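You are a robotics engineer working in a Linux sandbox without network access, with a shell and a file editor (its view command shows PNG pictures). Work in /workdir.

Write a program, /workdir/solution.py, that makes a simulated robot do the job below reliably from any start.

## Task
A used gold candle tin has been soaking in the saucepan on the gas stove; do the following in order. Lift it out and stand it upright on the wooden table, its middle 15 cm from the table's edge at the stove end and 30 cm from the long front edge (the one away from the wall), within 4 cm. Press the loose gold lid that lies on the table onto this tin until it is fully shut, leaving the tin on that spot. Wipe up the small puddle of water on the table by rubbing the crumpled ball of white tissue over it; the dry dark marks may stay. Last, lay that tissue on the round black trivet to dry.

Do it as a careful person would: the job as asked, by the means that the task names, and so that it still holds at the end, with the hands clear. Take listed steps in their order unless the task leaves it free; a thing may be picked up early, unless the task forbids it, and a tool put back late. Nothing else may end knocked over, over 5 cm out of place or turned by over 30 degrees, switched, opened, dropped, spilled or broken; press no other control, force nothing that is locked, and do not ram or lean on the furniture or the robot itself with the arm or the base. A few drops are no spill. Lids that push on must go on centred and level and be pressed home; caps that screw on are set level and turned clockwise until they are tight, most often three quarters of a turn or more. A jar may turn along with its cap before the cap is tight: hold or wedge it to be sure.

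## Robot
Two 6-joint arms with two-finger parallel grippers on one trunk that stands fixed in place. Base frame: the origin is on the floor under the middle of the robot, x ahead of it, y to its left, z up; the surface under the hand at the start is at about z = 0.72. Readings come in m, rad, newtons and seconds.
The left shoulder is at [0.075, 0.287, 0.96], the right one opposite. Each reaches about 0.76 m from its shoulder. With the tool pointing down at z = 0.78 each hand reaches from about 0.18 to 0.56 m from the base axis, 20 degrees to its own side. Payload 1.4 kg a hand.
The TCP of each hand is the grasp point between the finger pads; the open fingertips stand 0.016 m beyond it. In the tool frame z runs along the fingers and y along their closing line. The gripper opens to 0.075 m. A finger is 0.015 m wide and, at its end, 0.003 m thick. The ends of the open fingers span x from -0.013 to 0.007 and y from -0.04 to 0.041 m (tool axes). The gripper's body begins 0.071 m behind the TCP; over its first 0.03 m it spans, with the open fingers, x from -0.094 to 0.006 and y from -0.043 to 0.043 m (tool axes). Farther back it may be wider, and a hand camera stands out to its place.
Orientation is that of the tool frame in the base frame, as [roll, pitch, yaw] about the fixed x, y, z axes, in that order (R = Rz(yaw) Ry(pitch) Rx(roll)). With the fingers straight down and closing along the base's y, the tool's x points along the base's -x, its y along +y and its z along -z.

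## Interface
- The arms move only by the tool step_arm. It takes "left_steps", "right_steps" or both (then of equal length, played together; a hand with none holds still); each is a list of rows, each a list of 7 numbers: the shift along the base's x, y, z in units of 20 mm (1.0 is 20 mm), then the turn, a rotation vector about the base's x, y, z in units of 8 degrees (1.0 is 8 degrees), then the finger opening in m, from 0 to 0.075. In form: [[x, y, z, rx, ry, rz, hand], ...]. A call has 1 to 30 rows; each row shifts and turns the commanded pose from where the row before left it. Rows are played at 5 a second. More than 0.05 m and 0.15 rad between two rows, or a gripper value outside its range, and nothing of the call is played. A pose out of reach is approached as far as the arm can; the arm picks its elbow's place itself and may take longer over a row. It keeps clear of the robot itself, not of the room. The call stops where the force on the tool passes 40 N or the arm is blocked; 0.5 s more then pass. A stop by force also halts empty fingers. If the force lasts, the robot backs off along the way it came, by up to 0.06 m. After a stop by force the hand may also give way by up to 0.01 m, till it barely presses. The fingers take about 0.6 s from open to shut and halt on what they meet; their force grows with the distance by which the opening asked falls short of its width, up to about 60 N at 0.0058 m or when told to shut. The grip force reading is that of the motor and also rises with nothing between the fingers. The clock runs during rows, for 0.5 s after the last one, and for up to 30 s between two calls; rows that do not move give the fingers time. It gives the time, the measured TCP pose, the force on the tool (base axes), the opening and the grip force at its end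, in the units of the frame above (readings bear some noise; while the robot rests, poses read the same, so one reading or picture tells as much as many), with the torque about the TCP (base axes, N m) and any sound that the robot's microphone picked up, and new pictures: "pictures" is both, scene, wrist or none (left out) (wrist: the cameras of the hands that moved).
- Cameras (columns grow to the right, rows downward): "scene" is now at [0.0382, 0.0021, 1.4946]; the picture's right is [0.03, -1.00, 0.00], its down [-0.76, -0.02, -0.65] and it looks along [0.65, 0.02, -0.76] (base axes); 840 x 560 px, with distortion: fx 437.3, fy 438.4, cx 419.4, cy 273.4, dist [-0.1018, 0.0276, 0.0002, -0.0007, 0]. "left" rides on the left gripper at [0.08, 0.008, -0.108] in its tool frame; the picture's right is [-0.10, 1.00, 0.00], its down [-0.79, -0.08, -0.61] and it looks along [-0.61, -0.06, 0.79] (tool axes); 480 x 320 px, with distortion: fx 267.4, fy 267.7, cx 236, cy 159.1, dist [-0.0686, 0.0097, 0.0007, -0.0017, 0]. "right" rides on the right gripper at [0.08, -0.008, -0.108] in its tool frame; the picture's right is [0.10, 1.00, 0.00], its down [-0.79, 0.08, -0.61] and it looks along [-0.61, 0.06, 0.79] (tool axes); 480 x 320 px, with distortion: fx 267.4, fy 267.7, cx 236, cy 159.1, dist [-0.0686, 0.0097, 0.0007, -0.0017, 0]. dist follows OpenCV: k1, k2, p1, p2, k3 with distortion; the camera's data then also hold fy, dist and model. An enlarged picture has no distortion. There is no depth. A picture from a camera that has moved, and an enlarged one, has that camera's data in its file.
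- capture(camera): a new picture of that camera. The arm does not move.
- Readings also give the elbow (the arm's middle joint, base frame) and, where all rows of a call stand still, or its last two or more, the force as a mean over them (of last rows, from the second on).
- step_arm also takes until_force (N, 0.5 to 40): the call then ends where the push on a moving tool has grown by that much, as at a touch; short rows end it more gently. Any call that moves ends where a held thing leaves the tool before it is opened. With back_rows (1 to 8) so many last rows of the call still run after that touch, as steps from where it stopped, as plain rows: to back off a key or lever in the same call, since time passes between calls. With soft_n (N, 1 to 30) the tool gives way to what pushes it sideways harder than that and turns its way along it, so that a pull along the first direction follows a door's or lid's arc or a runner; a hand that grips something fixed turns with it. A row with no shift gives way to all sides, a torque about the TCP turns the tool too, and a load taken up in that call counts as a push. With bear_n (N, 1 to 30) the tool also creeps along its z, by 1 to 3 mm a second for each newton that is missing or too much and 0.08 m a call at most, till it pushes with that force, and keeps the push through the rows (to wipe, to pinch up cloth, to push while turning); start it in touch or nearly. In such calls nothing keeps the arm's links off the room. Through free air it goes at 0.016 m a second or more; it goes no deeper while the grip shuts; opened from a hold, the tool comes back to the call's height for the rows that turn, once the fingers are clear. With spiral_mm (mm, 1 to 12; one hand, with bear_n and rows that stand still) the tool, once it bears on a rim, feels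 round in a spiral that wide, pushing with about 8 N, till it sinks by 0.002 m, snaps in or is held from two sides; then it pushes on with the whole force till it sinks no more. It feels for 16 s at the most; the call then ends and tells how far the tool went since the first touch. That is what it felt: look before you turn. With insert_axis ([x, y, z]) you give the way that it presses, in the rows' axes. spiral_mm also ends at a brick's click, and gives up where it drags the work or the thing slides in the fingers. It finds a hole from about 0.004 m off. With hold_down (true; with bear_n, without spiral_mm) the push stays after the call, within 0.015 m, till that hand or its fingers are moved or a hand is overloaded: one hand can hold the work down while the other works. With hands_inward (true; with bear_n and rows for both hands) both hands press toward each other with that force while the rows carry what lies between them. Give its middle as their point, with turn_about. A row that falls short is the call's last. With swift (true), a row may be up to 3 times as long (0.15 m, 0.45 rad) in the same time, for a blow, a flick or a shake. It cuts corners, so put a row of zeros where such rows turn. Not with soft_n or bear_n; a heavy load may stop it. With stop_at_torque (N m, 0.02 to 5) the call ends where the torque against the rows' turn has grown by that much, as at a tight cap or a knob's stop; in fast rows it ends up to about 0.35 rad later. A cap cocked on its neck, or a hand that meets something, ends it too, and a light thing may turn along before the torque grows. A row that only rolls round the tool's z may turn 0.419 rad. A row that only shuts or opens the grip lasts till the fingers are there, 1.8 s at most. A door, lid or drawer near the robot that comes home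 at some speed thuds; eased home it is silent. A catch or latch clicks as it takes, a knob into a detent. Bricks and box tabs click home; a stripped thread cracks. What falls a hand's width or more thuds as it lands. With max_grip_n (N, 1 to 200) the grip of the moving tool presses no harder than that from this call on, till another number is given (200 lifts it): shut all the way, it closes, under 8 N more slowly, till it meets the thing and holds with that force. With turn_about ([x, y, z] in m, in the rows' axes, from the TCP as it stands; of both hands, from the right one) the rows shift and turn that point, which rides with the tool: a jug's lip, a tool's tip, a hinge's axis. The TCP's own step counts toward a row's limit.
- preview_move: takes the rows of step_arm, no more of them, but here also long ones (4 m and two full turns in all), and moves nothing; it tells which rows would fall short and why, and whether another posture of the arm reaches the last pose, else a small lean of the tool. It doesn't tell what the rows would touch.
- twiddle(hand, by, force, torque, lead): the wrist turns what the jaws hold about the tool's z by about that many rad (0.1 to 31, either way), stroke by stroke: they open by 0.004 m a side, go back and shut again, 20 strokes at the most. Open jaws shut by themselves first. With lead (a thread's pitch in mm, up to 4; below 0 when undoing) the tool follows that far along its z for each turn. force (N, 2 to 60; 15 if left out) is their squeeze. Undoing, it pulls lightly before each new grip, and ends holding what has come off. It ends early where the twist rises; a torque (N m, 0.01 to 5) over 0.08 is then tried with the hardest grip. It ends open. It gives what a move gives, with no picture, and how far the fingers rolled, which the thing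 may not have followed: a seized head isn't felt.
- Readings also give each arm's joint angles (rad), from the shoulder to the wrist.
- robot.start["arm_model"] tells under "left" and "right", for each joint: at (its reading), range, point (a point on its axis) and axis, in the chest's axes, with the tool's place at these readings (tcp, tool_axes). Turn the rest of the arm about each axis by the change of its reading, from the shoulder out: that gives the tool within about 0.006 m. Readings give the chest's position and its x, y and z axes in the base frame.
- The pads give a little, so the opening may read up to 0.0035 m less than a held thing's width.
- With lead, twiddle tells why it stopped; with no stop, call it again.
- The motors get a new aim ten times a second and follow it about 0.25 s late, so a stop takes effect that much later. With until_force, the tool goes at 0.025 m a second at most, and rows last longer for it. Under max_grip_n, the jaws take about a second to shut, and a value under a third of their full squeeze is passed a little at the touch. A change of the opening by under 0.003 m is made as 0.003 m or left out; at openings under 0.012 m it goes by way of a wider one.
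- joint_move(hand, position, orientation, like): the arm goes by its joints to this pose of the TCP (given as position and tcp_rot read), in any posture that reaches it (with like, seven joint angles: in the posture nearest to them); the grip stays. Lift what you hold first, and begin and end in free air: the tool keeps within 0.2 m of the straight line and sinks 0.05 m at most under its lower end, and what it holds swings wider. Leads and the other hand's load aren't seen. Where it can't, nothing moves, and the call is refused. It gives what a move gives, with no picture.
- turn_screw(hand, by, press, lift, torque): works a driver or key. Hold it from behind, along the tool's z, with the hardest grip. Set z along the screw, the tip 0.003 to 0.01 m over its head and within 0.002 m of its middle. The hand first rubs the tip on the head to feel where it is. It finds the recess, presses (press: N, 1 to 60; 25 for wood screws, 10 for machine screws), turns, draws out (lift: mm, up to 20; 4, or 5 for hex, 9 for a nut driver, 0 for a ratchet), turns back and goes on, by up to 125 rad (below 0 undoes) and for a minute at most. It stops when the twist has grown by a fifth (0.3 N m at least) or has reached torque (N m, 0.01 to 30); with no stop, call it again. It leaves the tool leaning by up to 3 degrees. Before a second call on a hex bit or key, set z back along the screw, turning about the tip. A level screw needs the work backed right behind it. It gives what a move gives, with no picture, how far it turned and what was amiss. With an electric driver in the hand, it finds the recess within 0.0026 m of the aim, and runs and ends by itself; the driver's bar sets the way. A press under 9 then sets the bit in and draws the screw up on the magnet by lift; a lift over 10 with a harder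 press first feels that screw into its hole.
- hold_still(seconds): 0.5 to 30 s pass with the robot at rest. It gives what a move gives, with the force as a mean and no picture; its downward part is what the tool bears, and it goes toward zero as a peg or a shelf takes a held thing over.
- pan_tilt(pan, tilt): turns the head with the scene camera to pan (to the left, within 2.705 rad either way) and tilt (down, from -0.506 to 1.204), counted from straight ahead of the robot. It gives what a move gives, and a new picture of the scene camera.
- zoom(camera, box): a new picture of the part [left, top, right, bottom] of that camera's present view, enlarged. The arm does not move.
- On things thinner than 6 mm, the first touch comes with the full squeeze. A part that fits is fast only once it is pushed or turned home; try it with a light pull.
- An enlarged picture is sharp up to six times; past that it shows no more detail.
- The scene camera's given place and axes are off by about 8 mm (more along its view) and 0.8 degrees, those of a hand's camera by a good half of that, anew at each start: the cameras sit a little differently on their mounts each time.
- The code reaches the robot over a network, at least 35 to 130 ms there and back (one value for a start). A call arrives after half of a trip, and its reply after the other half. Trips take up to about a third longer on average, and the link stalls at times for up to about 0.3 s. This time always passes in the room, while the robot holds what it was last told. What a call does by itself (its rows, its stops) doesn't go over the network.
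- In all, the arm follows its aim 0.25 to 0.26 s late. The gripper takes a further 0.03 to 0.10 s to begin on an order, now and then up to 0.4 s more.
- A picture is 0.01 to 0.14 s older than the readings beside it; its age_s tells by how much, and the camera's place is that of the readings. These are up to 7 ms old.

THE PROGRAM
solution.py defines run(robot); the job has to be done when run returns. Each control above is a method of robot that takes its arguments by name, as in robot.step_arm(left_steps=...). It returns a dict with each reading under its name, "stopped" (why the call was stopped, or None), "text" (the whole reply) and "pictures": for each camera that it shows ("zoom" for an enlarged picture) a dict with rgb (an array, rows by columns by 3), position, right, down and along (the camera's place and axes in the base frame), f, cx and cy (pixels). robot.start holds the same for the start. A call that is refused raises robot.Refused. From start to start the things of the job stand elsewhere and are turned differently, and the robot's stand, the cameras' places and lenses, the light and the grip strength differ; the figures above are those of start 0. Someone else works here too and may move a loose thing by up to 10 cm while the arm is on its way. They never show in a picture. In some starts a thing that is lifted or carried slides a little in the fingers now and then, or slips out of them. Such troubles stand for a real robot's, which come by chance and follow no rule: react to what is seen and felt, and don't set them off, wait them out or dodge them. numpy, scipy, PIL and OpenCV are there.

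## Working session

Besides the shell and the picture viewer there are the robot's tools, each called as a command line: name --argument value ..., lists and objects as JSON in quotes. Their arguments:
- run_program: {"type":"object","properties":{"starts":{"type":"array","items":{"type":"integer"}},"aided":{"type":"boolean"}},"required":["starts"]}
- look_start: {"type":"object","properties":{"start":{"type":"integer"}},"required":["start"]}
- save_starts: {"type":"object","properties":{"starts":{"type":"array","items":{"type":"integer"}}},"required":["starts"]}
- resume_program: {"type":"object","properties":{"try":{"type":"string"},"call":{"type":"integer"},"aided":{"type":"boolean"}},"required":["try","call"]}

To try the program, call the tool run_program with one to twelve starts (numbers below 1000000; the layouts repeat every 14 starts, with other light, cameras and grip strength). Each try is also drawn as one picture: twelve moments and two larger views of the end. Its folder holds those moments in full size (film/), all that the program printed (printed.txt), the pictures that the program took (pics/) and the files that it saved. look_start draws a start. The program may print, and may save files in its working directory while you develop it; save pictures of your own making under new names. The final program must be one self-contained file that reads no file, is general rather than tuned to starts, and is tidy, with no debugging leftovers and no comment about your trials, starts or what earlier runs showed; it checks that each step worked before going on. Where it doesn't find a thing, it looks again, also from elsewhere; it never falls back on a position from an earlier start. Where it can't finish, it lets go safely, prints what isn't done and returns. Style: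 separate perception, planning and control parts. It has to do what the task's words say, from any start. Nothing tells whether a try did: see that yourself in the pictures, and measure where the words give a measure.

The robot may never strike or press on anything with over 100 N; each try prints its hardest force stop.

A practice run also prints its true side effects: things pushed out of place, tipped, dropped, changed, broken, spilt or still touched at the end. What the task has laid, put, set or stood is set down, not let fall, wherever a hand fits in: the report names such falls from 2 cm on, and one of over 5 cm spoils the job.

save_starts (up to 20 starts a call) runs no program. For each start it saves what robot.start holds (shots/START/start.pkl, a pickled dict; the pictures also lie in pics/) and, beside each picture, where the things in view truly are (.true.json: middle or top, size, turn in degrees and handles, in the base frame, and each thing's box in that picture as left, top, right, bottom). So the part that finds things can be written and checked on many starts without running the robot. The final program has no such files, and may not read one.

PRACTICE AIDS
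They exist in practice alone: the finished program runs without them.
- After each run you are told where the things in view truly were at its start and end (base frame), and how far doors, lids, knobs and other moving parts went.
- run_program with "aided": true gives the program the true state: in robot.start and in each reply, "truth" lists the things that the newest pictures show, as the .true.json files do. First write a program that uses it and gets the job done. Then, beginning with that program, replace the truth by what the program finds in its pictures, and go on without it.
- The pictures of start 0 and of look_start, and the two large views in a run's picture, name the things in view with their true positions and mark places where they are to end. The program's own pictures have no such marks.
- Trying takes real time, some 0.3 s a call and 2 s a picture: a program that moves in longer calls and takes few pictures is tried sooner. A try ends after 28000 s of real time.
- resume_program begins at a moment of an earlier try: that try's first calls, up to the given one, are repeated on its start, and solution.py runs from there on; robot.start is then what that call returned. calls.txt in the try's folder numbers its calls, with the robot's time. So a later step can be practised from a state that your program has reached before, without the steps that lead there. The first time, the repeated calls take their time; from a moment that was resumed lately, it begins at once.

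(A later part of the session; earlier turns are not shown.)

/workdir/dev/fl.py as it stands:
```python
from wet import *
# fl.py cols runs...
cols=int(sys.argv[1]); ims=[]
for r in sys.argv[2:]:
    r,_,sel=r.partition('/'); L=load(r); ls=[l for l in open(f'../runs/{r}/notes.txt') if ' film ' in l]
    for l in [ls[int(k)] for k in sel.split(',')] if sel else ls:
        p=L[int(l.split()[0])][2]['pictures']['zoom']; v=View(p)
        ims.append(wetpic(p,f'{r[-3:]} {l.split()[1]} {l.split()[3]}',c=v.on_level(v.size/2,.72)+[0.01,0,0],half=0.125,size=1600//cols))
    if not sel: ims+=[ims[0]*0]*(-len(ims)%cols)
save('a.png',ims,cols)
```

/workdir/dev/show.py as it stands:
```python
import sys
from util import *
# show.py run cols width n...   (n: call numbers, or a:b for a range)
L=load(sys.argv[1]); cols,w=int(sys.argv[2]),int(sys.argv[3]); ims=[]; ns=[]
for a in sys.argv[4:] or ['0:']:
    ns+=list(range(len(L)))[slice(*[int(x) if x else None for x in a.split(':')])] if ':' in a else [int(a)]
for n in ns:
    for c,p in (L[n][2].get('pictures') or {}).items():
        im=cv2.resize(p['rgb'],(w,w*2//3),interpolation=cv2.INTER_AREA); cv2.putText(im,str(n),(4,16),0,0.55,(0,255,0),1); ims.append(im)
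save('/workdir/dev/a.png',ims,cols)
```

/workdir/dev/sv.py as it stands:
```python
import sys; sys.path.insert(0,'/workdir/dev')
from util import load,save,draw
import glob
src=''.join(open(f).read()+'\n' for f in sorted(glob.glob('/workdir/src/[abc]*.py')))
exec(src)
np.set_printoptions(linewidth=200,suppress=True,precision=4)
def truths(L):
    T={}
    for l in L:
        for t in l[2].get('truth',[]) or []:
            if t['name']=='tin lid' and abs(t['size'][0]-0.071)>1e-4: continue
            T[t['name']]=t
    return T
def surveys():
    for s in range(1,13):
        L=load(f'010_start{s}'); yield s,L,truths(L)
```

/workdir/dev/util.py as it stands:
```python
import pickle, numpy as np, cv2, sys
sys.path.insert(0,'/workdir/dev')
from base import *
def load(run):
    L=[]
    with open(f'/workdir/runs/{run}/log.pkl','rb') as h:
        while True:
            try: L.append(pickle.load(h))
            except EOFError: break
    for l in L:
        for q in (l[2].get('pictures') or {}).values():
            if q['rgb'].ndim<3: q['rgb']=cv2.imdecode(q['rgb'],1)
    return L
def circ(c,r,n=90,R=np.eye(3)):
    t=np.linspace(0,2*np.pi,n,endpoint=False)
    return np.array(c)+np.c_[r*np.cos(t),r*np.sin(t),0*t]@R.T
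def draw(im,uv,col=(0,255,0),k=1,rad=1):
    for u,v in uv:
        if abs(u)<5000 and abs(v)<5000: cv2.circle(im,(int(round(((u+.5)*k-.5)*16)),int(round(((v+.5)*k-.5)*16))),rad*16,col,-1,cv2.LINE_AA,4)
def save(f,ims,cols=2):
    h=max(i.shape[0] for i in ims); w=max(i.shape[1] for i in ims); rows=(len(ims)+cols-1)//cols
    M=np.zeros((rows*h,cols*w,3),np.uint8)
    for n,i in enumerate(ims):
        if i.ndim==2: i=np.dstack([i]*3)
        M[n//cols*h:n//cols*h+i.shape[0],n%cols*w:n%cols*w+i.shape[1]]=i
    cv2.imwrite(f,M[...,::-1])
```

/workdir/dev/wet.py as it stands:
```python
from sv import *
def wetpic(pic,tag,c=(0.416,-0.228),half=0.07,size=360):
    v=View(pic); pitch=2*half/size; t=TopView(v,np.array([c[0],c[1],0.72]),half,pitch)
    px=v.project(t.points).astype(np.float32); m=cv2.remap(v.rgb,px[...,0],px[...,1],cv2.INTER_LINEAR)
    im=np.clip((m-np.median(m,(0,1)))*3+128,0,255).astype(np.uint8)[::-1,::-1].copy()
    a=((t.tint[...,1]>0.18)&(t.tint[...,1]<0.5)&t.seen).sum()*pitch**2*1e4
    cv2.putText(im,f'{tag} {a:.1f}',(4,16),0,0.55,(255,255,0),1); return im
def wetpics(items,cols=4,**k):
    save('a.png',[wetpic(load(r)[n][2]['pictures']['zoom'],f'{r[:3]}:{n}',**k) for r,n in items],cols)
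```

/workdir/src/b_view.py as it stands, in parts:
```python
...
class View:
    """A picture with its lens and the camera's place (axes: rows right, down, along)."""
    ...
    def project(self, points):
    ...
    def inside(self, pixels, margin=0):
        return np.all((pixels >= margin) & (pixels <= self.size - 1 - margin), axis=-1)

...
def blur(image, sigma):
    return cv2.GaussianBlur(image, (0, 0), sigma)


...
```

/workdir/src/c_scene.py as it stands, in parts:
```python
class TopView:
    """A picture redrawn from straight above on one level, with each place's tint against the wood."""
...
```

```bash
cd /workdir/dev; cat ../runs/031_start32/notes.txt | cut -c1-150; cat ../runs/031_start18/notes.txt | cut -c1-150; python3 - <<'E'
from util import *
for r in ('031_start32','031_start18'):
    L=load(r)
    print([(i,l[0][0]+l[1].get('camera','h')[0]) for i,l in enumerate(L) if l[2].get('pictures')])
    print([t for t in L[-1][2]['truth'] if 'tissue' in t['name']])
E
python3 show.py 031_start32 5 320 25:
```

```text
12 t=25 peek start
12 t=25 plan [34.     13.7768] edge [-0.0283 -0.0069 -0.    ] offset [ 0.013  -0.0003 -0.006 ]
15 t=31   tissue seen [11.4  4.8]
17 t=32   tissue seen [13.4  1. ]
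26 t=48   pinched [ 0.6305 -0.1556  0.7327] [ 5.3  3.5 -8.5] 0.0015
31 t=55 peek hang
33 t=58 peek down
35 t=65 peek still0
37 t=72 peek still1
39 t=78 peek still2
41 t=85 peek still3
43 t=92 peek still4
46 t=96 film soaked 16.8
47 t=96 peek soaked
56 t=109   rub [ 1.  4. -0.] aside -9 offset [ 0.013  -0.0003 -0.0026]
57 t=109     tissue-tcp [31.  1. -5.] -aim [ 5.  0. 13.] open 0.25 z 0.7345 0.0015
60 t=121     tissue-tcp [28. -5. -7.] -aim [14.  1. 13.] open 0.22 z 0.7366 0.0015
61 t=121 peek rubbed
64 t=126 film rub1 16.8
65 t=126 peek rub1
12 t=24 peek start
12 t=24 plan [34.     15.4233] edge [-0.0275 -0.0076 -0.    ] offset [ 0.0203 -0.0153 -0.006 ]
15 t=31   tissue seen [-5.8 -0.7]
17 t=32   tissue seen [-4.2 -0.1]
26 t=48   pinched [ 0.6333 -0.164   0.733 ] [ 5.7  1.2 -8.2] 0.0008
37 t=65   rub [0. 0. 0.] aside -20 offset [ 0.0203 -0.0153 -0.0029]
38 t=65     tissue-tcp [ 32. -12.  -7.] -aim [  5. -13.  10.] open 0.5 z 0.7342 0.0008
45 t=101     tissue-tcp [ 29.  -2. -11.] -aim [17. 13. 10.] open 0.4 z 0.7383 0.0008
46 t=101 peek rubbed
49 t=106 film rub0 11.5
50 t=106 peek rub0
54 t=112   rub [26. 21. -0.] aside 0 offset [ 0.0203 -0.0153 -0.0029]
55 t=112     tissue-tcp [ 33.   2. -13.] -aim [ 7.  2. 12.] open 0.29 z 0.7422 0.0008
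59 t=127     tissue-tcp [27. 13. -9.] -aim [17.  7. 12.] open 0.24 z 0.738 0.0008
60 t=127 peek rubbed
63 t=131 film rub1 15.2
64 t=131 peek rub1
68 t=138   rub [44. 25. -0.] aside 0 offset [ 0.0203 -0.0153 -0.0029]
69 t=138     tissue-tcp [ 33.   5. -13.] -aim [ 6.  3. 12.] open 0.22 z 0.7418 0.0008
73 t=152     tissue-tcp [25. 11. -9.] -aim [14.  5. 11.] open 0.2 z 0.7371 0.0008
74 t=152 peek rubbed
77 t=157 film rub2 16.2
78 t=157 peek rub2
[(0, 'sh'), (3, 'ph'), (4, 'ph'), (5, 'zs'), (6, 'ph'), (7, 'ph'), (8, 'zs'), (12, 'zl'), (15, 'cr'), (17, 'cr'), (31, 'zl'), (33, 'zl'), (35, 'zl'), (37, 'zl'), (39, 'zl'), (41, 'zl'), (43, 'zl'), (46, 'zs'), (47, 'zl'), (56, 'cr'), (57, 'cr'), (60, 'cr'), (61, 'zl'), (64, 'zs'), (65, 'zl')]
[{'name': 'crumpled tissue', 'centre': [0.515, -0.358, 0.799], 'corners': [[0.53, -0.338, 0.798], [0.489, -0.36, 0.79], [0.499, -0.373, 0.794], [0.543, -0.358, 0.788]], 'top_z': 0.843, 'own_corners': [[0.506, -0.357, 0.84], [0.495, -0.356, 0.778], [0.523, -0.358, 0.767], [0.527, -0.337, 0.799]], 'lies_open': 0.17}]
[(0, 'sh'), (3, 'ph'), (4, 'ph'), (5, 'zs'), (6, 'ph'), (7, 'ph'), (8, 'zs'), (12, 'zl'), (15, 'cr'), (17, 'cr'), (37, 'cr'), (38, 'cr'), (45, 'cr'), (46, 'zl'), (49, 'zs'), (50, 'zl'), (54, 'cr'), (55, 'cr'), (59, 'cr'), (60, 'zl'), (63, 'zs'), (64, 'zl'), (68, 'cr'), (69, 'cr'), (73, 'cr'), (74, 'zl'), (77, 'zs'), (78, 'zl')]
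[{'name': 'crumpled tissue', 'centre': [0.517, -0.338, 0.8], 'corners': [[0.539, -0.322, 0.792], [0.5, -0.34, 0.793], [0.504, -0.354, 0.781], [0.54, -0.336, 0.784]], 'top_z': 0.843, 'own_corners': [[0.509, -0.339, 0.843], [0.501, -0.34, 0.792], [0.518, -0.339, 0.771], [0.519, -0.323, 0.803]], 'lies_open': 0.15}]
```

View /workdir/dev/a.png

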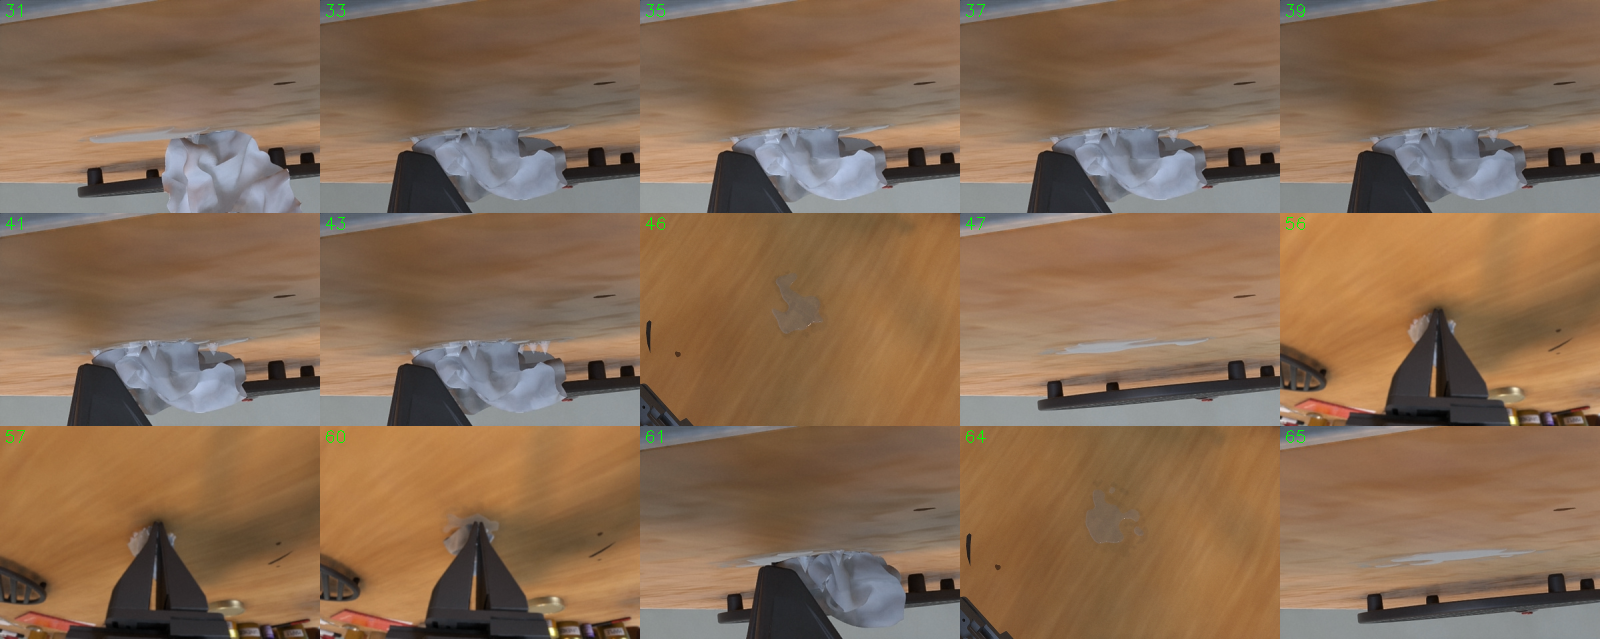

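```bash
cd /workdir/dev; for r in 029_start18 029_start32 030_start32; do echo $r; cat ../runs/$r/notes.txt | cut -c1-130 | grep -v tissue-tcp; done; python3 show.py 029_start32 6 266 25:; cp a.png b.png; python3 show.py 030_start32 6 266 0:
```

```text
029_start18
8 t=15 plan [34.     15.4233] edge [-0.0275 -0.0076 -0.    ] offset [ 0.0203 -0.0153 -0.006 ]
11 t=22   tissue seen [-5.8 -2.6]
13 t=24   tissue seen [-4.2 -0.3]
22 t=39   pinched [ 0.6319 -0.1641  0.733 ] [ 3.7  3.1 -8.2] 0.0016
33 t=56   rub [0. 0. 0.] aside -19 offset [ 0.0203 -0.0153 -0.0028]
44 t=96 film W 14.0
48 t=102   rub [17. 19. -0.] aside 0 offset [ 0.0203 -0.0153 -0.0028]
56 t=121 film W 12.0
60 t=128   rub [ 52. 133.   0.] aside 0 offset [ 0.0203 -0.0153 -0.0028]
68 t=150 film D 12.2
74 t=156   rub [21. 22.  0.] aside 0 offset [ 0.0203 -0.0153 -0.0028]
82 t=176 film W 12.3
85 t=180   trivet [ 0.58  -0.416  0.738] 0.78 [0.3248 0.9458 0.    ] 26.0
029_start32
8 t=15 plan [34.     13.7826] edge [-0.0283 -0.007  -0.    ] offset [ 0.013  -0.0004 -0.006 ]
11 t=22   tissue seen [10.8  5.4]
13 t=24   tissue seen [13.9  0. ]
23 t=40   pinched [ 0.632  -0.1583  0.7327] [ 6.7  1.2 -8.5] 0.0015
57 t=105   rub [ 47. 134.   0.] aside 0 offset [ 0.013  -0.0004 -0.0015]
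65 t=127 film D 4.6
71 t=134   rub [0. 0. 0.] aside 2 offset [ 0.013  -0.0004 -0.0015]
79 t=153 film W 16.9
82 t=157   trivet [ 0.584 -0.434  0.738] 0.91 [0.334  0.9426 0.    ] 24.0
030_start32
7 t=20 cam [0.2651 0.0075 0.7698] [ 0.4099 -0.2259  0.72  ]
10 t=21 cam [0.2648 0.0072 0.7561] [ 0.4099 -0.2259  0.72  ]
13 t=23 cam [ 0.32   -0.0746  0.7578] [ 0.4099 -0.2259  0.72  ]
```

View /workdir/dev/b.png

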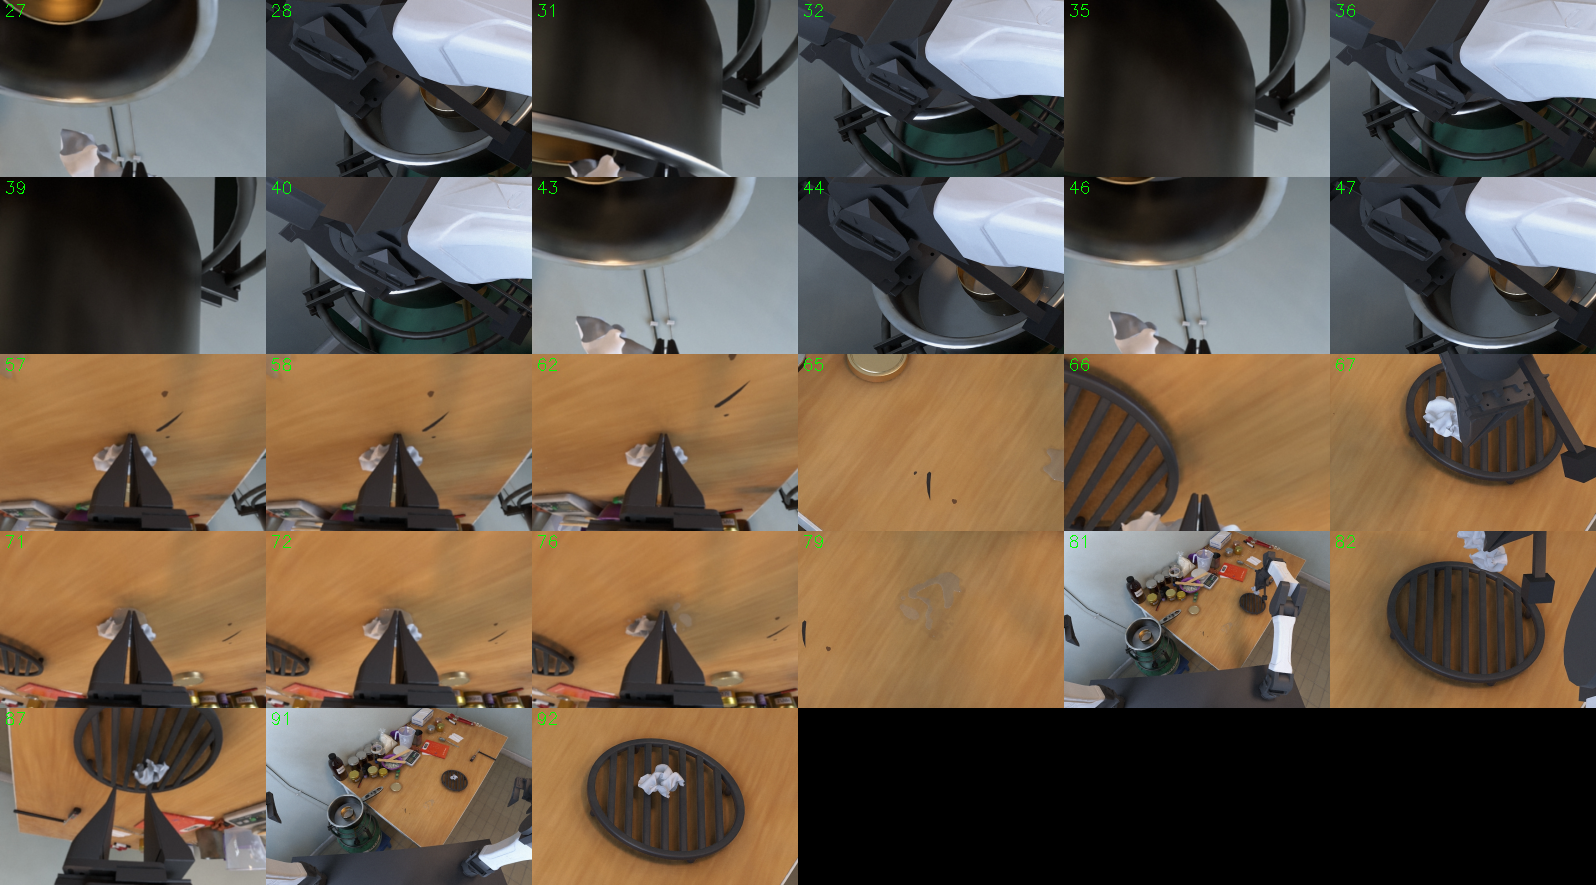

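View /workdir/dev/a.png

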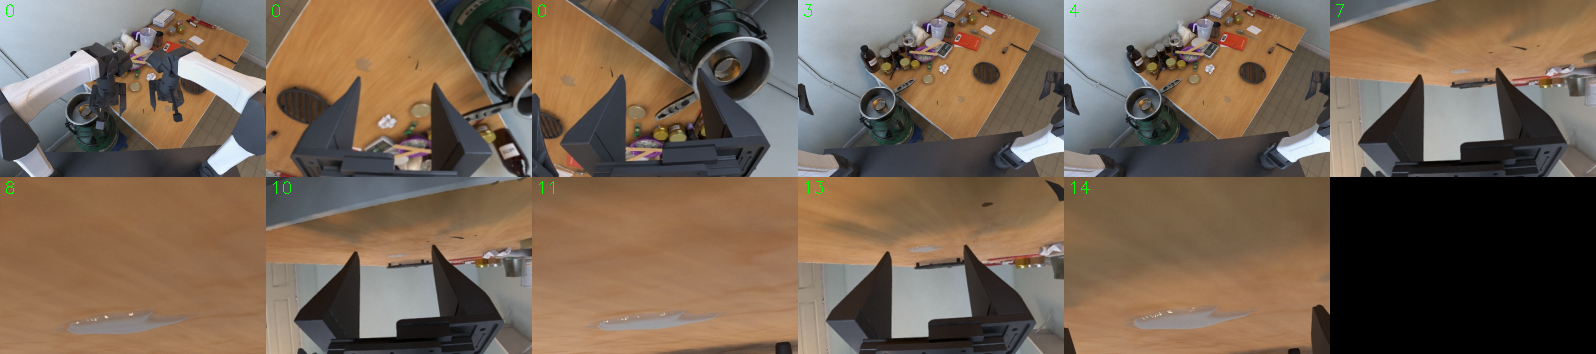

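```bash
cd /workdir/dev; cat > t17.py <<'E'
from sv import *
import glob,os
ims=[]
def lin(x): x=x/255; return np.where(x<.04045,x/12.92,((x+.055)/1.055)**2.4)
for r in sys.argv[1:]:
    L=load(r); out=[]
    zs=[(i,l) for i,l in enumerate(L) if l[0]=='zoom' and l[1]['camera']=='scene']
    c=None; rows=[]
    for i,l in enumerate(L):
        t=[t for t in l[2].get('truth',[]) or [] if 'tissue' in t['name']]
        if t: c=np.array(t[0]['centre'])
        if l[0]=='zoom' and l[1]['camera']=='scene' and t:
            v=View(l[2]['pictures']['zoom']); px=v.project(c)
            if not v.inside(px,40): continue
            T=TopView(v,c,0.05,0.0005); p=v.project(T.points).astype(np.float32); m=cv2.remap(blur(v.rgb,1),p[...,0],p[...,1],1)
            mask=(m[...,2]>0.8*m[...,0])&(m[...,1]>100)
            if mask.sum()<1500: continue
            R,G,B=np.moveaxis(v.rgb,-1,0); wood=(R>66)&(G<.88*R)&(G>.6*R)&(B<.75*G)
            w=np.median(G[wood]); rows.append((i,round(c[2],2),int(np.percentile(m[mask][:,1],90)),int(w),round(float(lin(np.percentile(m[mask][:,1],90))/lin(w)),2))); out.append(m.astype(np.uint8))
    print(r,rows)
    ims+= [out[0],out[-1]] if out else []
save('a.png',ims,8)
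E
python3 t17.py 028_start29 028_start36 028_start37 028_start40 029_start18 029_start32 048_start79 048_start85 038_start18 038_start32 032_start18 032_start32
```

```text
028_start29 [(39, np.float64(0.73), 254, 134, 4.16), (114, np.float64(0.73), 254, 150, 3.26), (251, np.float64(0.81), 189, 144, 1.84), (263, np.float64(0.74), 202, 152, 1.89), (265, np.float64(0.74), 203, 152, 1.9), (267, np.float64(0.74), 202, 150, 1.94), (269, np.float64(0.74), 202, 152, 1.9)]
028_start36 [(38, np.float64(0.73), 242, 118, 4.91), (131, np.float64(0.73), 241, 127, 4.17), (267, np.float64(0.81), 178, 120, 2.4), (279, np.float64(0.75), 186, 126, 2.37), (281, np.float64(0.75), 186, 126, 2.37)]
028_start37 [(38, np.float64(0.73), 229, 110, 5.06), (120, np.float64(0.73), 229, 120, 4.19), (122, np.float64(0.73), 229, 119, 4.29), (258, np.float64(0.81), 174, 115, 2.48), (270, np.float64(0.74), 189, 120, 2.72), (272, np.float64(0.74), 189, 120, 2.72), (281, np.float64(0.74), 189, 120, 2.71), (283, np.float64(0.74), 189, 120, 2.73), (292, np.float64(0.74), 189, 120, 2.71), (294, np.float64(0.74), 189, 120, 2.72), (303, np.float64(0.74), 189, 120, 2.72), (305, np.float64(0.74), 189, 120, 2.71), (314, np.float64(0.74), 189, 120, 2.72), (316, np.float64(0.74), 189, 120, 2.72), (325, np.float64(0.74), 189, 120, 2.72), (327, np.float64(0.74), 189, 120, 2.72)]
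028_start40 [(47, np.float64(0.73), 234, 116, 4.75), (135, np.float64(0.73), 234, 131, 3.65), (271, np.float64(0.82), 157, 127, 1.6), (283, np.float64(0.74), 178, 134, 1.88), (285, np.float64(0.74), 179, 134, 1.89)]
029_start18 [(5, np.float64(0.73), 222, 118, 4.05), (70, np.float64(0.81), 175, 111, 2.73), (96, np.float64(0.74), 173, 114, 2.49)]
numpy/_core/fromnumeric.py:3860: RuntimeWarning: Mean of empty slice.
  return _methods._mean(a, axis=axis, dtype=dtype,
numpy/_core/_methods.py:144: RuntimeWarning: invalid value encountered in divide
  ret = ret.dtype.type(ret / rcount)
Traceback (most recent call last):
  File "/workdir/dev/t17.py", line 19, in <module>
    w=np.median(G[wood]); rows.append((i,round(c[2],2),int(np.percentile(m[mask][:,1],90)),int(w),round(float(lin(np.percentile(m[mask][:,1],90))/lin(w)),2))); out.append(m.astype(np.uint8))
                                                                                           ~~~^^^
ValueError: cannot convert float NaN to integer
```

View /workdir/dev/a.png

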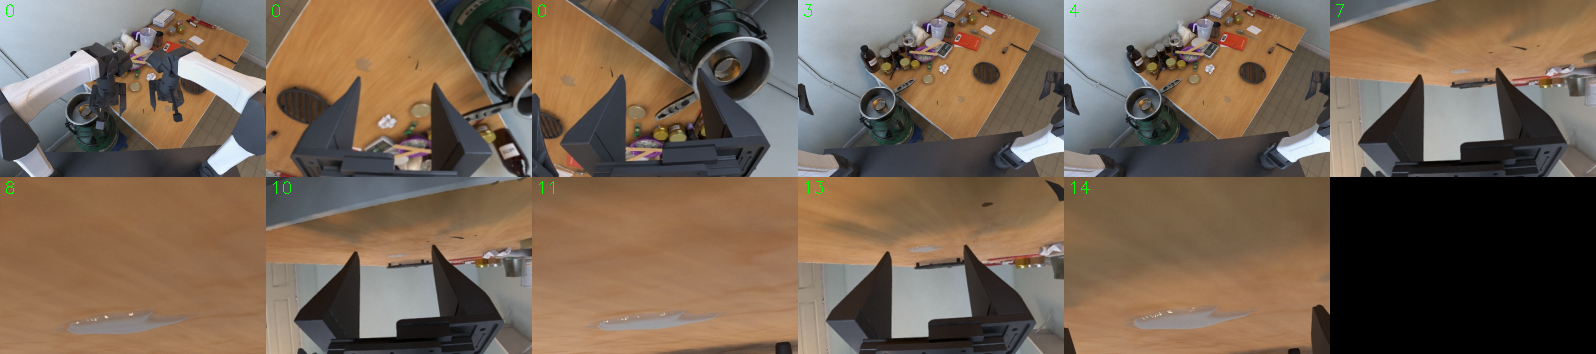

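```bash
cd /workdir/dev; sed -i 's/            w=np.median(G\[wood\]); rows/            if wood.mean()<0.05: continue\n            w=np.median(G[wood]); rows/; s/round(c\[2\],2)/round(float(c[2]),2)/' t17.py; python3 t17.py 029_start18 029_start32 048_start79 048_start85 038_start18 038_start32 032_start18 032_start32 027_start18 027_start32 026_start18 026_start32 025_start29 025_start32 023_start15 023_start16 023_start17 023_start20; for r in 025_start29 026_start18 026_start32 027_start18 027_start32 038_start18 038_start32 028_start29 028_start36 028_start37 028_start40; do echo $r $(grep ' film' ../runs/$r/notes.txt | cut -d' ' -f2,4,5 | tr '\n' ';'); done
```

```text
029_start18 [(5, 0.73, 222, 118, 4.05), (70, 0.81, 175, 111, 2.73), (96, 0.74, 173, 114, 2.49)]
029_start32 [(5, 0.73, 215, 115, 3.96), (67, 0.83, 217, 114, 4.16), (92, 0.75, 191, 120, 2.78)]
048_start79 [(56, 0.73, 251, 121, 5.07), (131, 0.73, 251, 130, 4.34), (239, 0.8, 196, 121, 2.89), (251, 0.75, 209, 129, 2.93), (253, 0.75, 209, 129, 2.92)]
048_start85 [(39, 0.73, 254, 126, 4.77), (116, 0.73, 254, 145, 3.51), (224, 0.8, 208, 137, 2.54), (236, 0.75, 211, 143, 2.39), (238, 0.75, 211, 143, 2.38)]
038_start18 [(5, 0.73, 222, 118, 4.06)]
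038_start32 [(5, 0.73, 214, 114, 4.02)]
032_start18 [(5, 0.73, 222, 118, 4.06)]
032_start32 [(5, 0.73, 214, 115, 3.96)]
027_start18 [(5, 0.73, 222, 118, 4.06)]
027_start32 [(5, 0.73, 214, 114, 4.02)]
026_start18 [(5, 0.73, 222, 118, 4.06), (26, 0.81, 232, 120, 4.31), (31, 0.73, 208, 117, 3.57), (39, 0.72, 211, 115, 3.8), (43, 0.73, 195, 115, 3.19), (48, 0.73, 183, 114, 2.84), (52, 0.73, 180, 116, 2.62)]
026_start32 [(5, 0.73, 214, 114, 4.02), (26, 0.82, 223, 117, 4.18), (46, 0.73, 167, 111, 2.44)]
025_start29
026_start18 t=112 0 12.8;t=140 1 10.1;
026_start32 t=91 0 7.6;t=119 1 13.1;
027_start18 t=74 0 15.6;t=98 1 13.2;t=122 2 10.0;t=146 3 8.1;
027_start32 t=105 0 8.0;t=128 1 7.8;t=152 2 4.5;t=176 3 5.4;
038_start18 t=121 9.1 of;t=162 6.0 of;t=202 10.3 of;t=242 6.9 of;t=280 5.8 of;t=317 7.8 of;t=354 7.9 of;
038_start32 t=144 6.5 of;t=183 8.9 of;t=224 6.6 of;t=265 5.0 of;t=304 9.5 of;t=341 11.2 of;
028_start29 t=258 14.9 of;t=283 15.0 of;t=308 15.5 of;t=334 15.9 of;t=359 17.2 of;t=385 17.3 of;t=410 19.3 of;t=436 21.4 of;t=462 22.1 of;
028_start36 t=263 17.7 of;t=288 19.3 of;t=314 17.5 of;t=339 15.9 of;t=365 16.5 of;t=390 16.3 of;t=415 17.1 of;t=440 16.7 of;t=465 18.0 of;
028_start37 t=263 13.6 of;t=289 16.1 of;t=315 14.2 of;t=340 19.4 of;t=366 20.9 of;t=392 21.0 of;t=418 21.1 of;t=444 20.0 of;t=470 20.4 of;
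028_start40 t=270 15.3 of;t=295 16.9 of;t=320 13.8 of;t=344 16.0 of;t=370 19.5 of;t=394 19.9 of;t=419 14.6 of;t=444 15.9 of;t=469 17.2 of;Traceback (most recent call last):
  File "/workdir/dev/t17.py", line 6, in <module>
    L=load(r); out=[]
  File "/workdir/dev/util.py", line 6, in load
    with open(f'/workdir/runs/{run}/log.pkl','rb') as h:
         ~~~~^^^^^^^^^^^^^^^^^^^^^^^^^^^^^^^^^^^^^
FileNotFoundError: [Errno 2] No such file or directory: '/workdir/runs/025_start29/log.pkl'
```

View /workdir/dev/a.png

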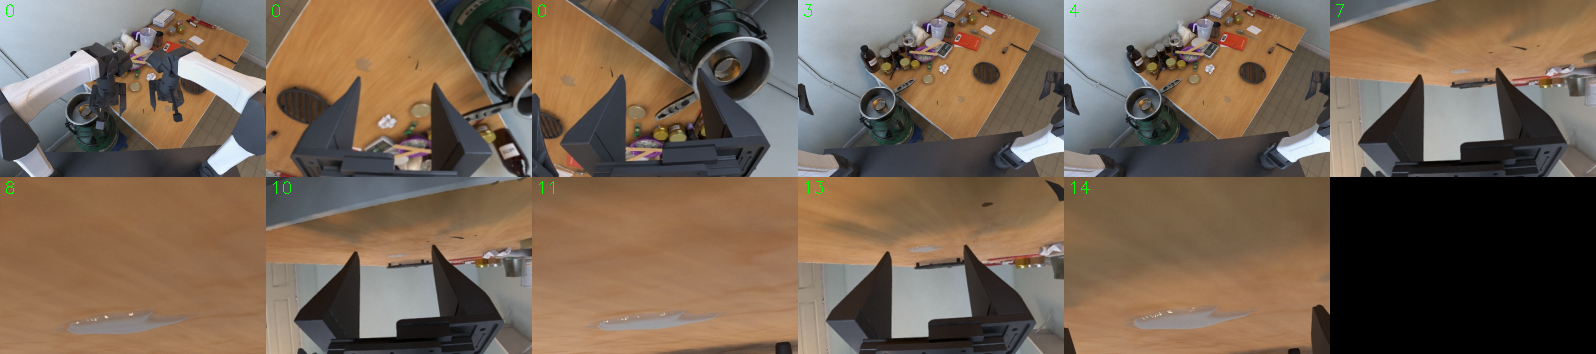

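```bash
cd /workdir; for r in 011 012 013 014 015 016 017 018 019 020 021 022; do echo "$r: $(wc -l < runs/${r}_start0/calls.txt) calls; bear: $(grep -c bear runs/${r}_start0/calls.txt); $(ls runs/${r}_start0 | tr '\n' ' ')"; done; for r in 023_start15 023_start16 024_start26 024_start29; do echo $r $(grep -a 'film\|rub' runs/$r/printed.txt runs/$r/notes.txt 2>/dev/null| cut -d: -f2- | cut -c1-60 | tr '\n' ';'); done; cat dev/e9.py dev/e10.py dev/e11.py | cut -c1-200 | head -90
```

```text
011: 71 calls; bear: 0; calls.txt film.png log.pkl printed.txt solution.py 
012: 46 calls; bear: 0; calls.txt film.png log.pkl printed.txt solution.py 
013: 145 calls; bear: 0; calls.txt film.png log.pkl printed.txt solution.py 
014: 116 calls; bear: 0; calls.txt film.png log.pkl printed.txt solution.py 
015: 79 calls; bear: 0; calls.txt film.png log.pkl printed.txt solution.py 
016: 197 calls; bear: 0; calls.txt film.png log.pkl printed.txt solution.py 
017: 57 calls; bear: 0; calls.txt film.png log.pkl printed.txt solution.py 
018: 109 calls; bear: 0; calls.txt film.png log.pkl printed.txt solution.py 
019: 119 calls; bear: 0; calls.txt film.png log.pkl printed.txt solution.py 
020: 19 calls; bear: 0; calls.txt film.png log.pkl printed.txt solution.py 
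021: 201 calls; bear: 0; calls.txt film.png log.pkl printed.txt solution.py 
022: 319 calls; bear: 0; calls.txt film.png log.pkl printed.txt solution.py 
023_start15
023_start16
024_start26
024_start29
def run(robot):
    b=_Log(robot); now=robot.start
    old=_pk.load(open('/workdir/runs/011_start0/log.pkl','rb'))[2]
    b.start=old; link=Link(b); A=Arm(link,'right'); link.readings=now; A.aim=A.pose(); r=np.radians
    v=View(link.call('capture',camera='scene')['pictures']['scene'])
    def tr(tag):
        t=b.truth['crumpled tissue']; print(b.n,tag,'tcp',A.pose()[0],'gap',A.gap(),'F',A.read('ft_force'),t['centre'],t['top_z'],t['lies_open'])
    def shot(P,tag):
        link.call('zoom',camera='scene',box=v.box_around(Ring(P,UP,0.06).points(8))); link.call('capture',camera='right'); tr(tag)
    P=np.array([0.658,-0.157,0.73]); yaw=r(13.5); tilt=r(40); R=tool_axes(yaw,tilt); H=heading(yaw)
    A.go(P+UP*0.025-0.005*H,R,0.05); A.touch_down(0.04); shot(P,'touched')
    A.fingers(0.0,max_grip_n=20); shot(P,'pinched')
    z0=A.pose()[0][2]
    A.shift(UP*0.04); shot(P,'lifted')
    W=np.array([0.416,-0.228,0.72]); yw=A.kinematics.bearing(W); R=tool_axes(yw,tilt); H=heading(yw); S=heading(yw+np.pi/2)
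    A.go(at_height(W,z0+0.04),R,0.12)
    A.go(at_height(W-0.05*S,z0+0.015),R); A.touch_down(0.04); z=A.pose()[0][2]; shot(W,'on table')
    for k in range(4):
        A.move(at_height(W+0.05*S*(-1)**k,z+0.004),R,0.06); tr('stroke')
    A.shift(UP*0.04); A.shift(-0.12*S+0.1*H); shot(W,'aside')
def run(robot):
    b=_Log(robot); now=robot.start
    old=_pk.load(open('/workdir/runs/011_start0/log.pkl','rb'))[2]
    b.start=old; link=Link(b); A=Arm(link,'right'); link.readings=now; A.aim=A.pose(); r=np.radians; A.opening=0.0
    v=View(link.call('capture',camera='scene')['pictures']['scene'])
    W=np.array([0.416,-0.228,0.72])
    def tr(tag):
        t=b.truth['crumpled tissue']; print(b.n,tag,'tcp',A.pose()[0],'gap',A.gap(),'F',A.read('ft_force'),t['centre'],t['top_z'],t['lies_open'])
    def shot(P,tag):
        link.call('zoom',camera='scene',box=v.box_around(Ring(P,UP,0.09).points(8))); link.call('capture',camera='right'); tr(tag)
    tilt,lift,off=r(TILT),LIFT,OFF
    yw=A.kinematics.bearing(W); R=tool_axes(yw,tilt); H=heading(yw); S=heading(yw+np.pi/2); C=W-off*H
    A.go(at_height(C,0.78),R,0.12)
    for k in range(4):
        pts=wiping_strokes(Ring(C,UP,0.025).points(8),yw,0.012)[::-1]
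        A.go(at_height(pts[0],0.752),R); A.touch_down(0.04); z=A.pose()[0][2]
        if k==0: shot(W,'on table')
        A.move(A.pose()[0]+UP*lift,R,0.03); zs=[]
        for p in pts[1:]:
            A.move(at_height(p,z+lift),R,0.06); zs.append(A.pose()[0][2]-z)
        print((np.array(zs)*1e3).round())
        A.shift(UP*0.04); A.go(at_height(W-0.14*S+0.1*H,0.79),R); shot(W,'aside')
def setup(robot):
    global b,link,A,v,W,r,yw,H,S
    b=_Log(robot); now=robot.start
    old=_pk.load(open('/workdir/runs/011_start0/log.pkl','rb'))[2]
    b.start=old; link=Link(b); A=Arm(link,'right'); link.readings=now; A.aim=A.pose(); r=np.radians; A.opening=0.0
    v=View(link.call('capture',camera='scene')['pictures']['scene'])
    W=np.array([0.416,-0.228,0.72]); yw=A.kinematics.bearing(W); H=heading(yw); S=heading(yw+np.pi/2)
def tr(tag):
    t=b.truth['crumpled tissue']; print(b.n,tag,'tcp',A.pose()[0],'gap',A.gap(),'F',A.read('ft_force'),t['centre'],t['top_z'],t['lies_open'])
def shot(P,tag,hand=True):
    link.call('zoom',camera='scene',box=v.box_around(Ring(P,UP,0.07).points(8)))
    if hand: link.call('capture',camera='right')
    tr(tag)
def run(robot):
    setup(robot); R=tool_axes(yw,r(15))
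    for k in range(3):
        for i in range(3): link.call('hold_still',seconds=30)
        shot(W,'waited',False)
    for k in range(3):
        pts=wiping_strokes(Ring(W,UP,0.04).points(8),yw+(np.pi/2 if k==1 else 0),0.02)[::-1]
        A.go(at_height(pts[0],0.79),R); A.go(at_height(pts[0],0.75),R,0.04); A.touch_down(0.03); z=A.pose()[0][2]
        for p in pts[1:]: A.move(at_height(p,z+0.001),R,0.12)
        A.shift(UP*0.07,0.04); A.go(np.array([0.52,-0.42,0.82]),R); shot(W,'wiped',False)
    link.call('hold_still',seconds=30); link.call('hold_still',seconds=30); shot(W,'waited',False)
```

```bash
cd /workdir; for r in 032_start32 032_start18 033_start32 034_start32 035_start32 036_start32 037_start32; do echo "== $r"; grep -v -e tissue-tcp -e peek -e seen -e plan runs/$r/notes.txt | cut -c1-110; done; for r in 034 035 036 037; do echo "== $r"; tail -12 runs/${r}_start32/solution.py | cut -c1-190; done; cd dev; python3 fl.py 6 032_start32/0,1,2 033_start32/1,2,3 026_start18/0,1 026_start32/0,1 027_start32/2,3
```

```text
== 032_start32
26 t=49   pinched [ 0.6277 -0.1579  0.7328] [ 2.4  1.3 -8.4] 0.0015
28 t=52 gap 0.0019 5.1
38 t=67   rub [0. 0. 0.] aside 2 offset [ 0.0129 -0.0004 -0.0026]
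47 t=102 gap 0.0019 5.2
50 t=106 film rub0 14.2
55 t=113   rub [14. 20. -0.] aside 3 offset [ 0.0129 -0.0004 -0.0026]
64 t=132 film rub1 13.2
68 t=137 gap 0.0011 52.0
73 t=148 film squeezed 13.2
== 032_start18
26 t=49   pinched [ 0.6345 -0.1634  0.7327] [ 6.7  2.4 -8.5] 0.0016
37 t=65   rub [0. 0. 0.] aside -19 offset [ 0.0204 -0.0153 -0.0021]
59 t=140 gap 0.0018 0.0018 5.3
63 t=144 film after 6.0
== 033_start32
2 t=151 film begin 13.2
12 t=184 film dab0 10.9
23 t=216 film dab1 9.6
36 t=252 film dab2 9.3
== 034_start32
2 t=152 film begin 13.2
9 t=160 T [ 0.392 -0.177  0.826] [ 0.3777 -0.1794  0.8714]
18 t=171 gap 0.0007
27 t=185 film squeezed 13.1
36 t=209 film dab 13.0
== 035_start32
2 t=151 film begin 13.2
13 t=216 T [0.003  0.0012 0.0106]
17 t=226 z [ 0.4353 -0.2027  0.7351]
23 t=238 z [ 0.4468 -0.1991  0.735 ]
29 t=251 z [ 0.4233 -0.2052  0.7349]
35 t=264 gap 0.003
38 t=268 film after 11.9
== 036_start32
2 t=151 film begin 13.2
13 t=180 film smear0 15.9
24 t=199 film smear1 23.8
== 037_start32
2 t=151 film begin 13.3
13 t=186 film drag0 13.9
14 t=186 second -0.03238773092371048 0.009234957694176187
25 t=221 film drag1 8.1
== 034
        eye.go(C-0.04*E+h*UP,tool_axes(ey,r(52))); eye.look(Ring(C+0.01*UP,UP,0.04).points(8),0.1); note('peek','close',eye.pose()[0])
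    eye.go(*home)
    D=W+hand.offset+0.055*S-0.035*H
    hand.travel(D+0.15*UP,axes); lo.enlarge(D+0.1*UP,0.1); T=np.array(_b.truth['crumpled tissue']['centre']); note('T',T,hand.pose()[0])
    ax=tool_axes(eye.kinematics.bearing(T),r(70)); G=T-0.02*UP+0.012*ax[:,2]
    eye.go(G-0.09*E,ax); eye.look(); eye.go(G,ax,0.05,within=0.004); eye.look(); hand.look()
    note('gap',eye.fingers(0.0,max_grip_n=200)); job.link.call('hold_still',seconds=5); eye.look(); hand.look()
    eye.fingers(OPEN); eye.go(G-0.09*E,ax); eye.look(); eye.go(*home)
    film('squeezed')
    P=wettest(f)-0.03*H+hand.offset-axes@TIP
    hand.travel(P+0.06*UP+0.035*H,axes); hand.go(P-0.002*UP,axes,0.04); job.link.call('hold_still',seconds=12); peek('held')
    film('dab')
== 035
    f=lo.film(W,tin); note('film','begin',round(f.area*1e4,1))
    C=wettest(f)+hand.offset
    P=C-0.03*H-axes@TIP
    hand.travel(P+0.06*UP+0.035*H,axes); hand.go(P,axes,0.04); hand.fingers(0.03); hand.lift(0.06); peek('free')
    for k in range(2): job.link.call('hold_still',seconds=25); peek(f'free{k}')
    hand.fingers(0.012); T=np.array(_b.truth['crumpled tissue']['centre']); note('T',T-C)
    for d in ((0,0),(0.012,0),(-0.012,0)):
        hand.go(at_height(T,0.75)+d[0]*H-axes@[0,0,0.016],axes,0.05); hand.go(at_height(T,0.722)+d[0]*H-axes@[0,0,0.016],axes,0.02)
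        hand.play([hand.bearing_aim(hand.joints(),-6*UP)]*25); peek(f'press{d}'); note('z',hand.pose()[0]); hand.relax(); hand.lift(0.03)
    hand.fingers(0.06); T=np.array(_b.truth['crumpled tissue']['centre'])
    hand.go(at_height(T,0.75)-0.015*H-axes@TIP,axes,0.05); hand.go(at_height(T,0.72)-0.015*H-axes@TIP,axes,0.03); hand.fingers(0.0); note('gap',hand.gap())
    film('after')
== 036
    def peek(tag):
        eye.look(Ring(W+0.01*UP+0.01*H,UP,0.05).points(8),0.2); note('peek',tag)
    def film(tag):
        hand.cross_over(W + 0.16 * heading(yaw - 1.2), axes); f=lo.film(W,tin); note('film',tag,round(f.area*1e4,1)); peek(tag); return f
    hand.fingers(0.0,max_grip_n=15)
    f=lo.film(W,tin); note('film','begin',round(f.area*1e4,1))
    for k,(rad,turns,v) in enumerate(((0.055,4,0.05),(0.06,4,0.12))):
        if f.area<0.1e-4: break
        C=wettest(f)+hand.offset; P=C-0.03*H-axes@TIP; M=W+hand.offset-0.02*H-axes@TIP
        hand.travel(P+0.06*UP+0.035*H,axes); hand.go(P,axes,0.04)
        hand.trace(spiral(M,rad,turns)+0.001*UP,axes,v); tissue_truth(hand,W+hand.offset); peek(f'end{k}')
        f=film(f'smear{k}')
== 037
    def film(tag):
        hand.cross_over(W + 0.16 * heading(yaw - 1.2), axes); f=lo.film(W-0.04*H,tin); note('film',tag,round(f.area*1e4,1)); peek(tag); return f
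    hand.fingers(0.0,max_grip_n=15)
    f=lo.film(W-0.04*H,tin); note('film','begin',round(f.area*1e4,1))
    C=wettest(f)+hand.offset; P=C-0.025*H-axes@TIP
    hand.travel(P+0.06*UP+0.035*H,axes); hand.go(P+0.002*UP,axes,0.04); job.link.call('hold_still',seconds=5)
    hand.trace([P-0.11*H+0.001*UP],axes,0.007); tissue_truth(hand,W+hand.offset)
    f=film('drag0')
    C=wettest(f)+hand.offset; P=C-0.025*H-axes@TIP; note('second',(C-W)@H,(C-W)@S)
    hand.travel(P+0.06*UP+0.035*H,axes); hand.go(P+0.002*UP,axes,0.04); job.link.call('hold_still',seconds=5)
    hand.trace([P-0.03*H-0.06*S+0.001*UP],axes,0.004); tissue_truth(hand,W+hand.offset)
    f=film('drag1')
```

View /workdir/dev/a.png

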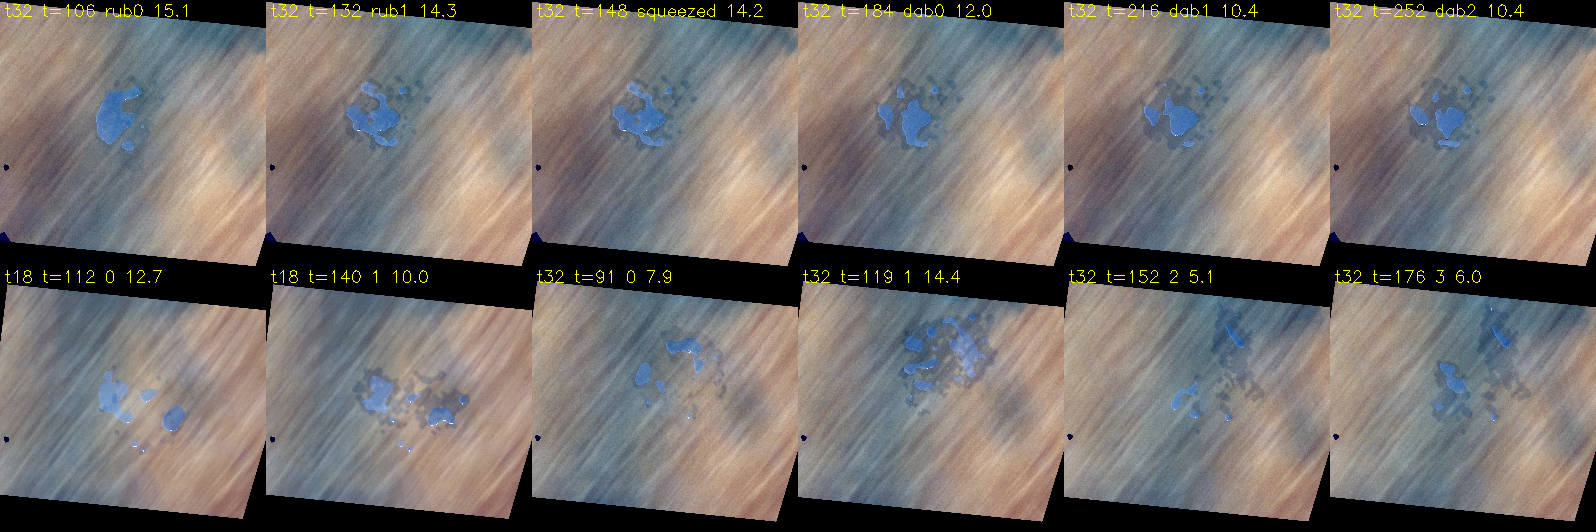

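```bash
cd /workdir/dev; python3 fl.py 5 028_start29/0,2,4,6,8 028_start36/0,2,4,6,8 028_start40/0,2,4,6,8 038_start18/0,1,3,5,6
```

```text
(no output)
```

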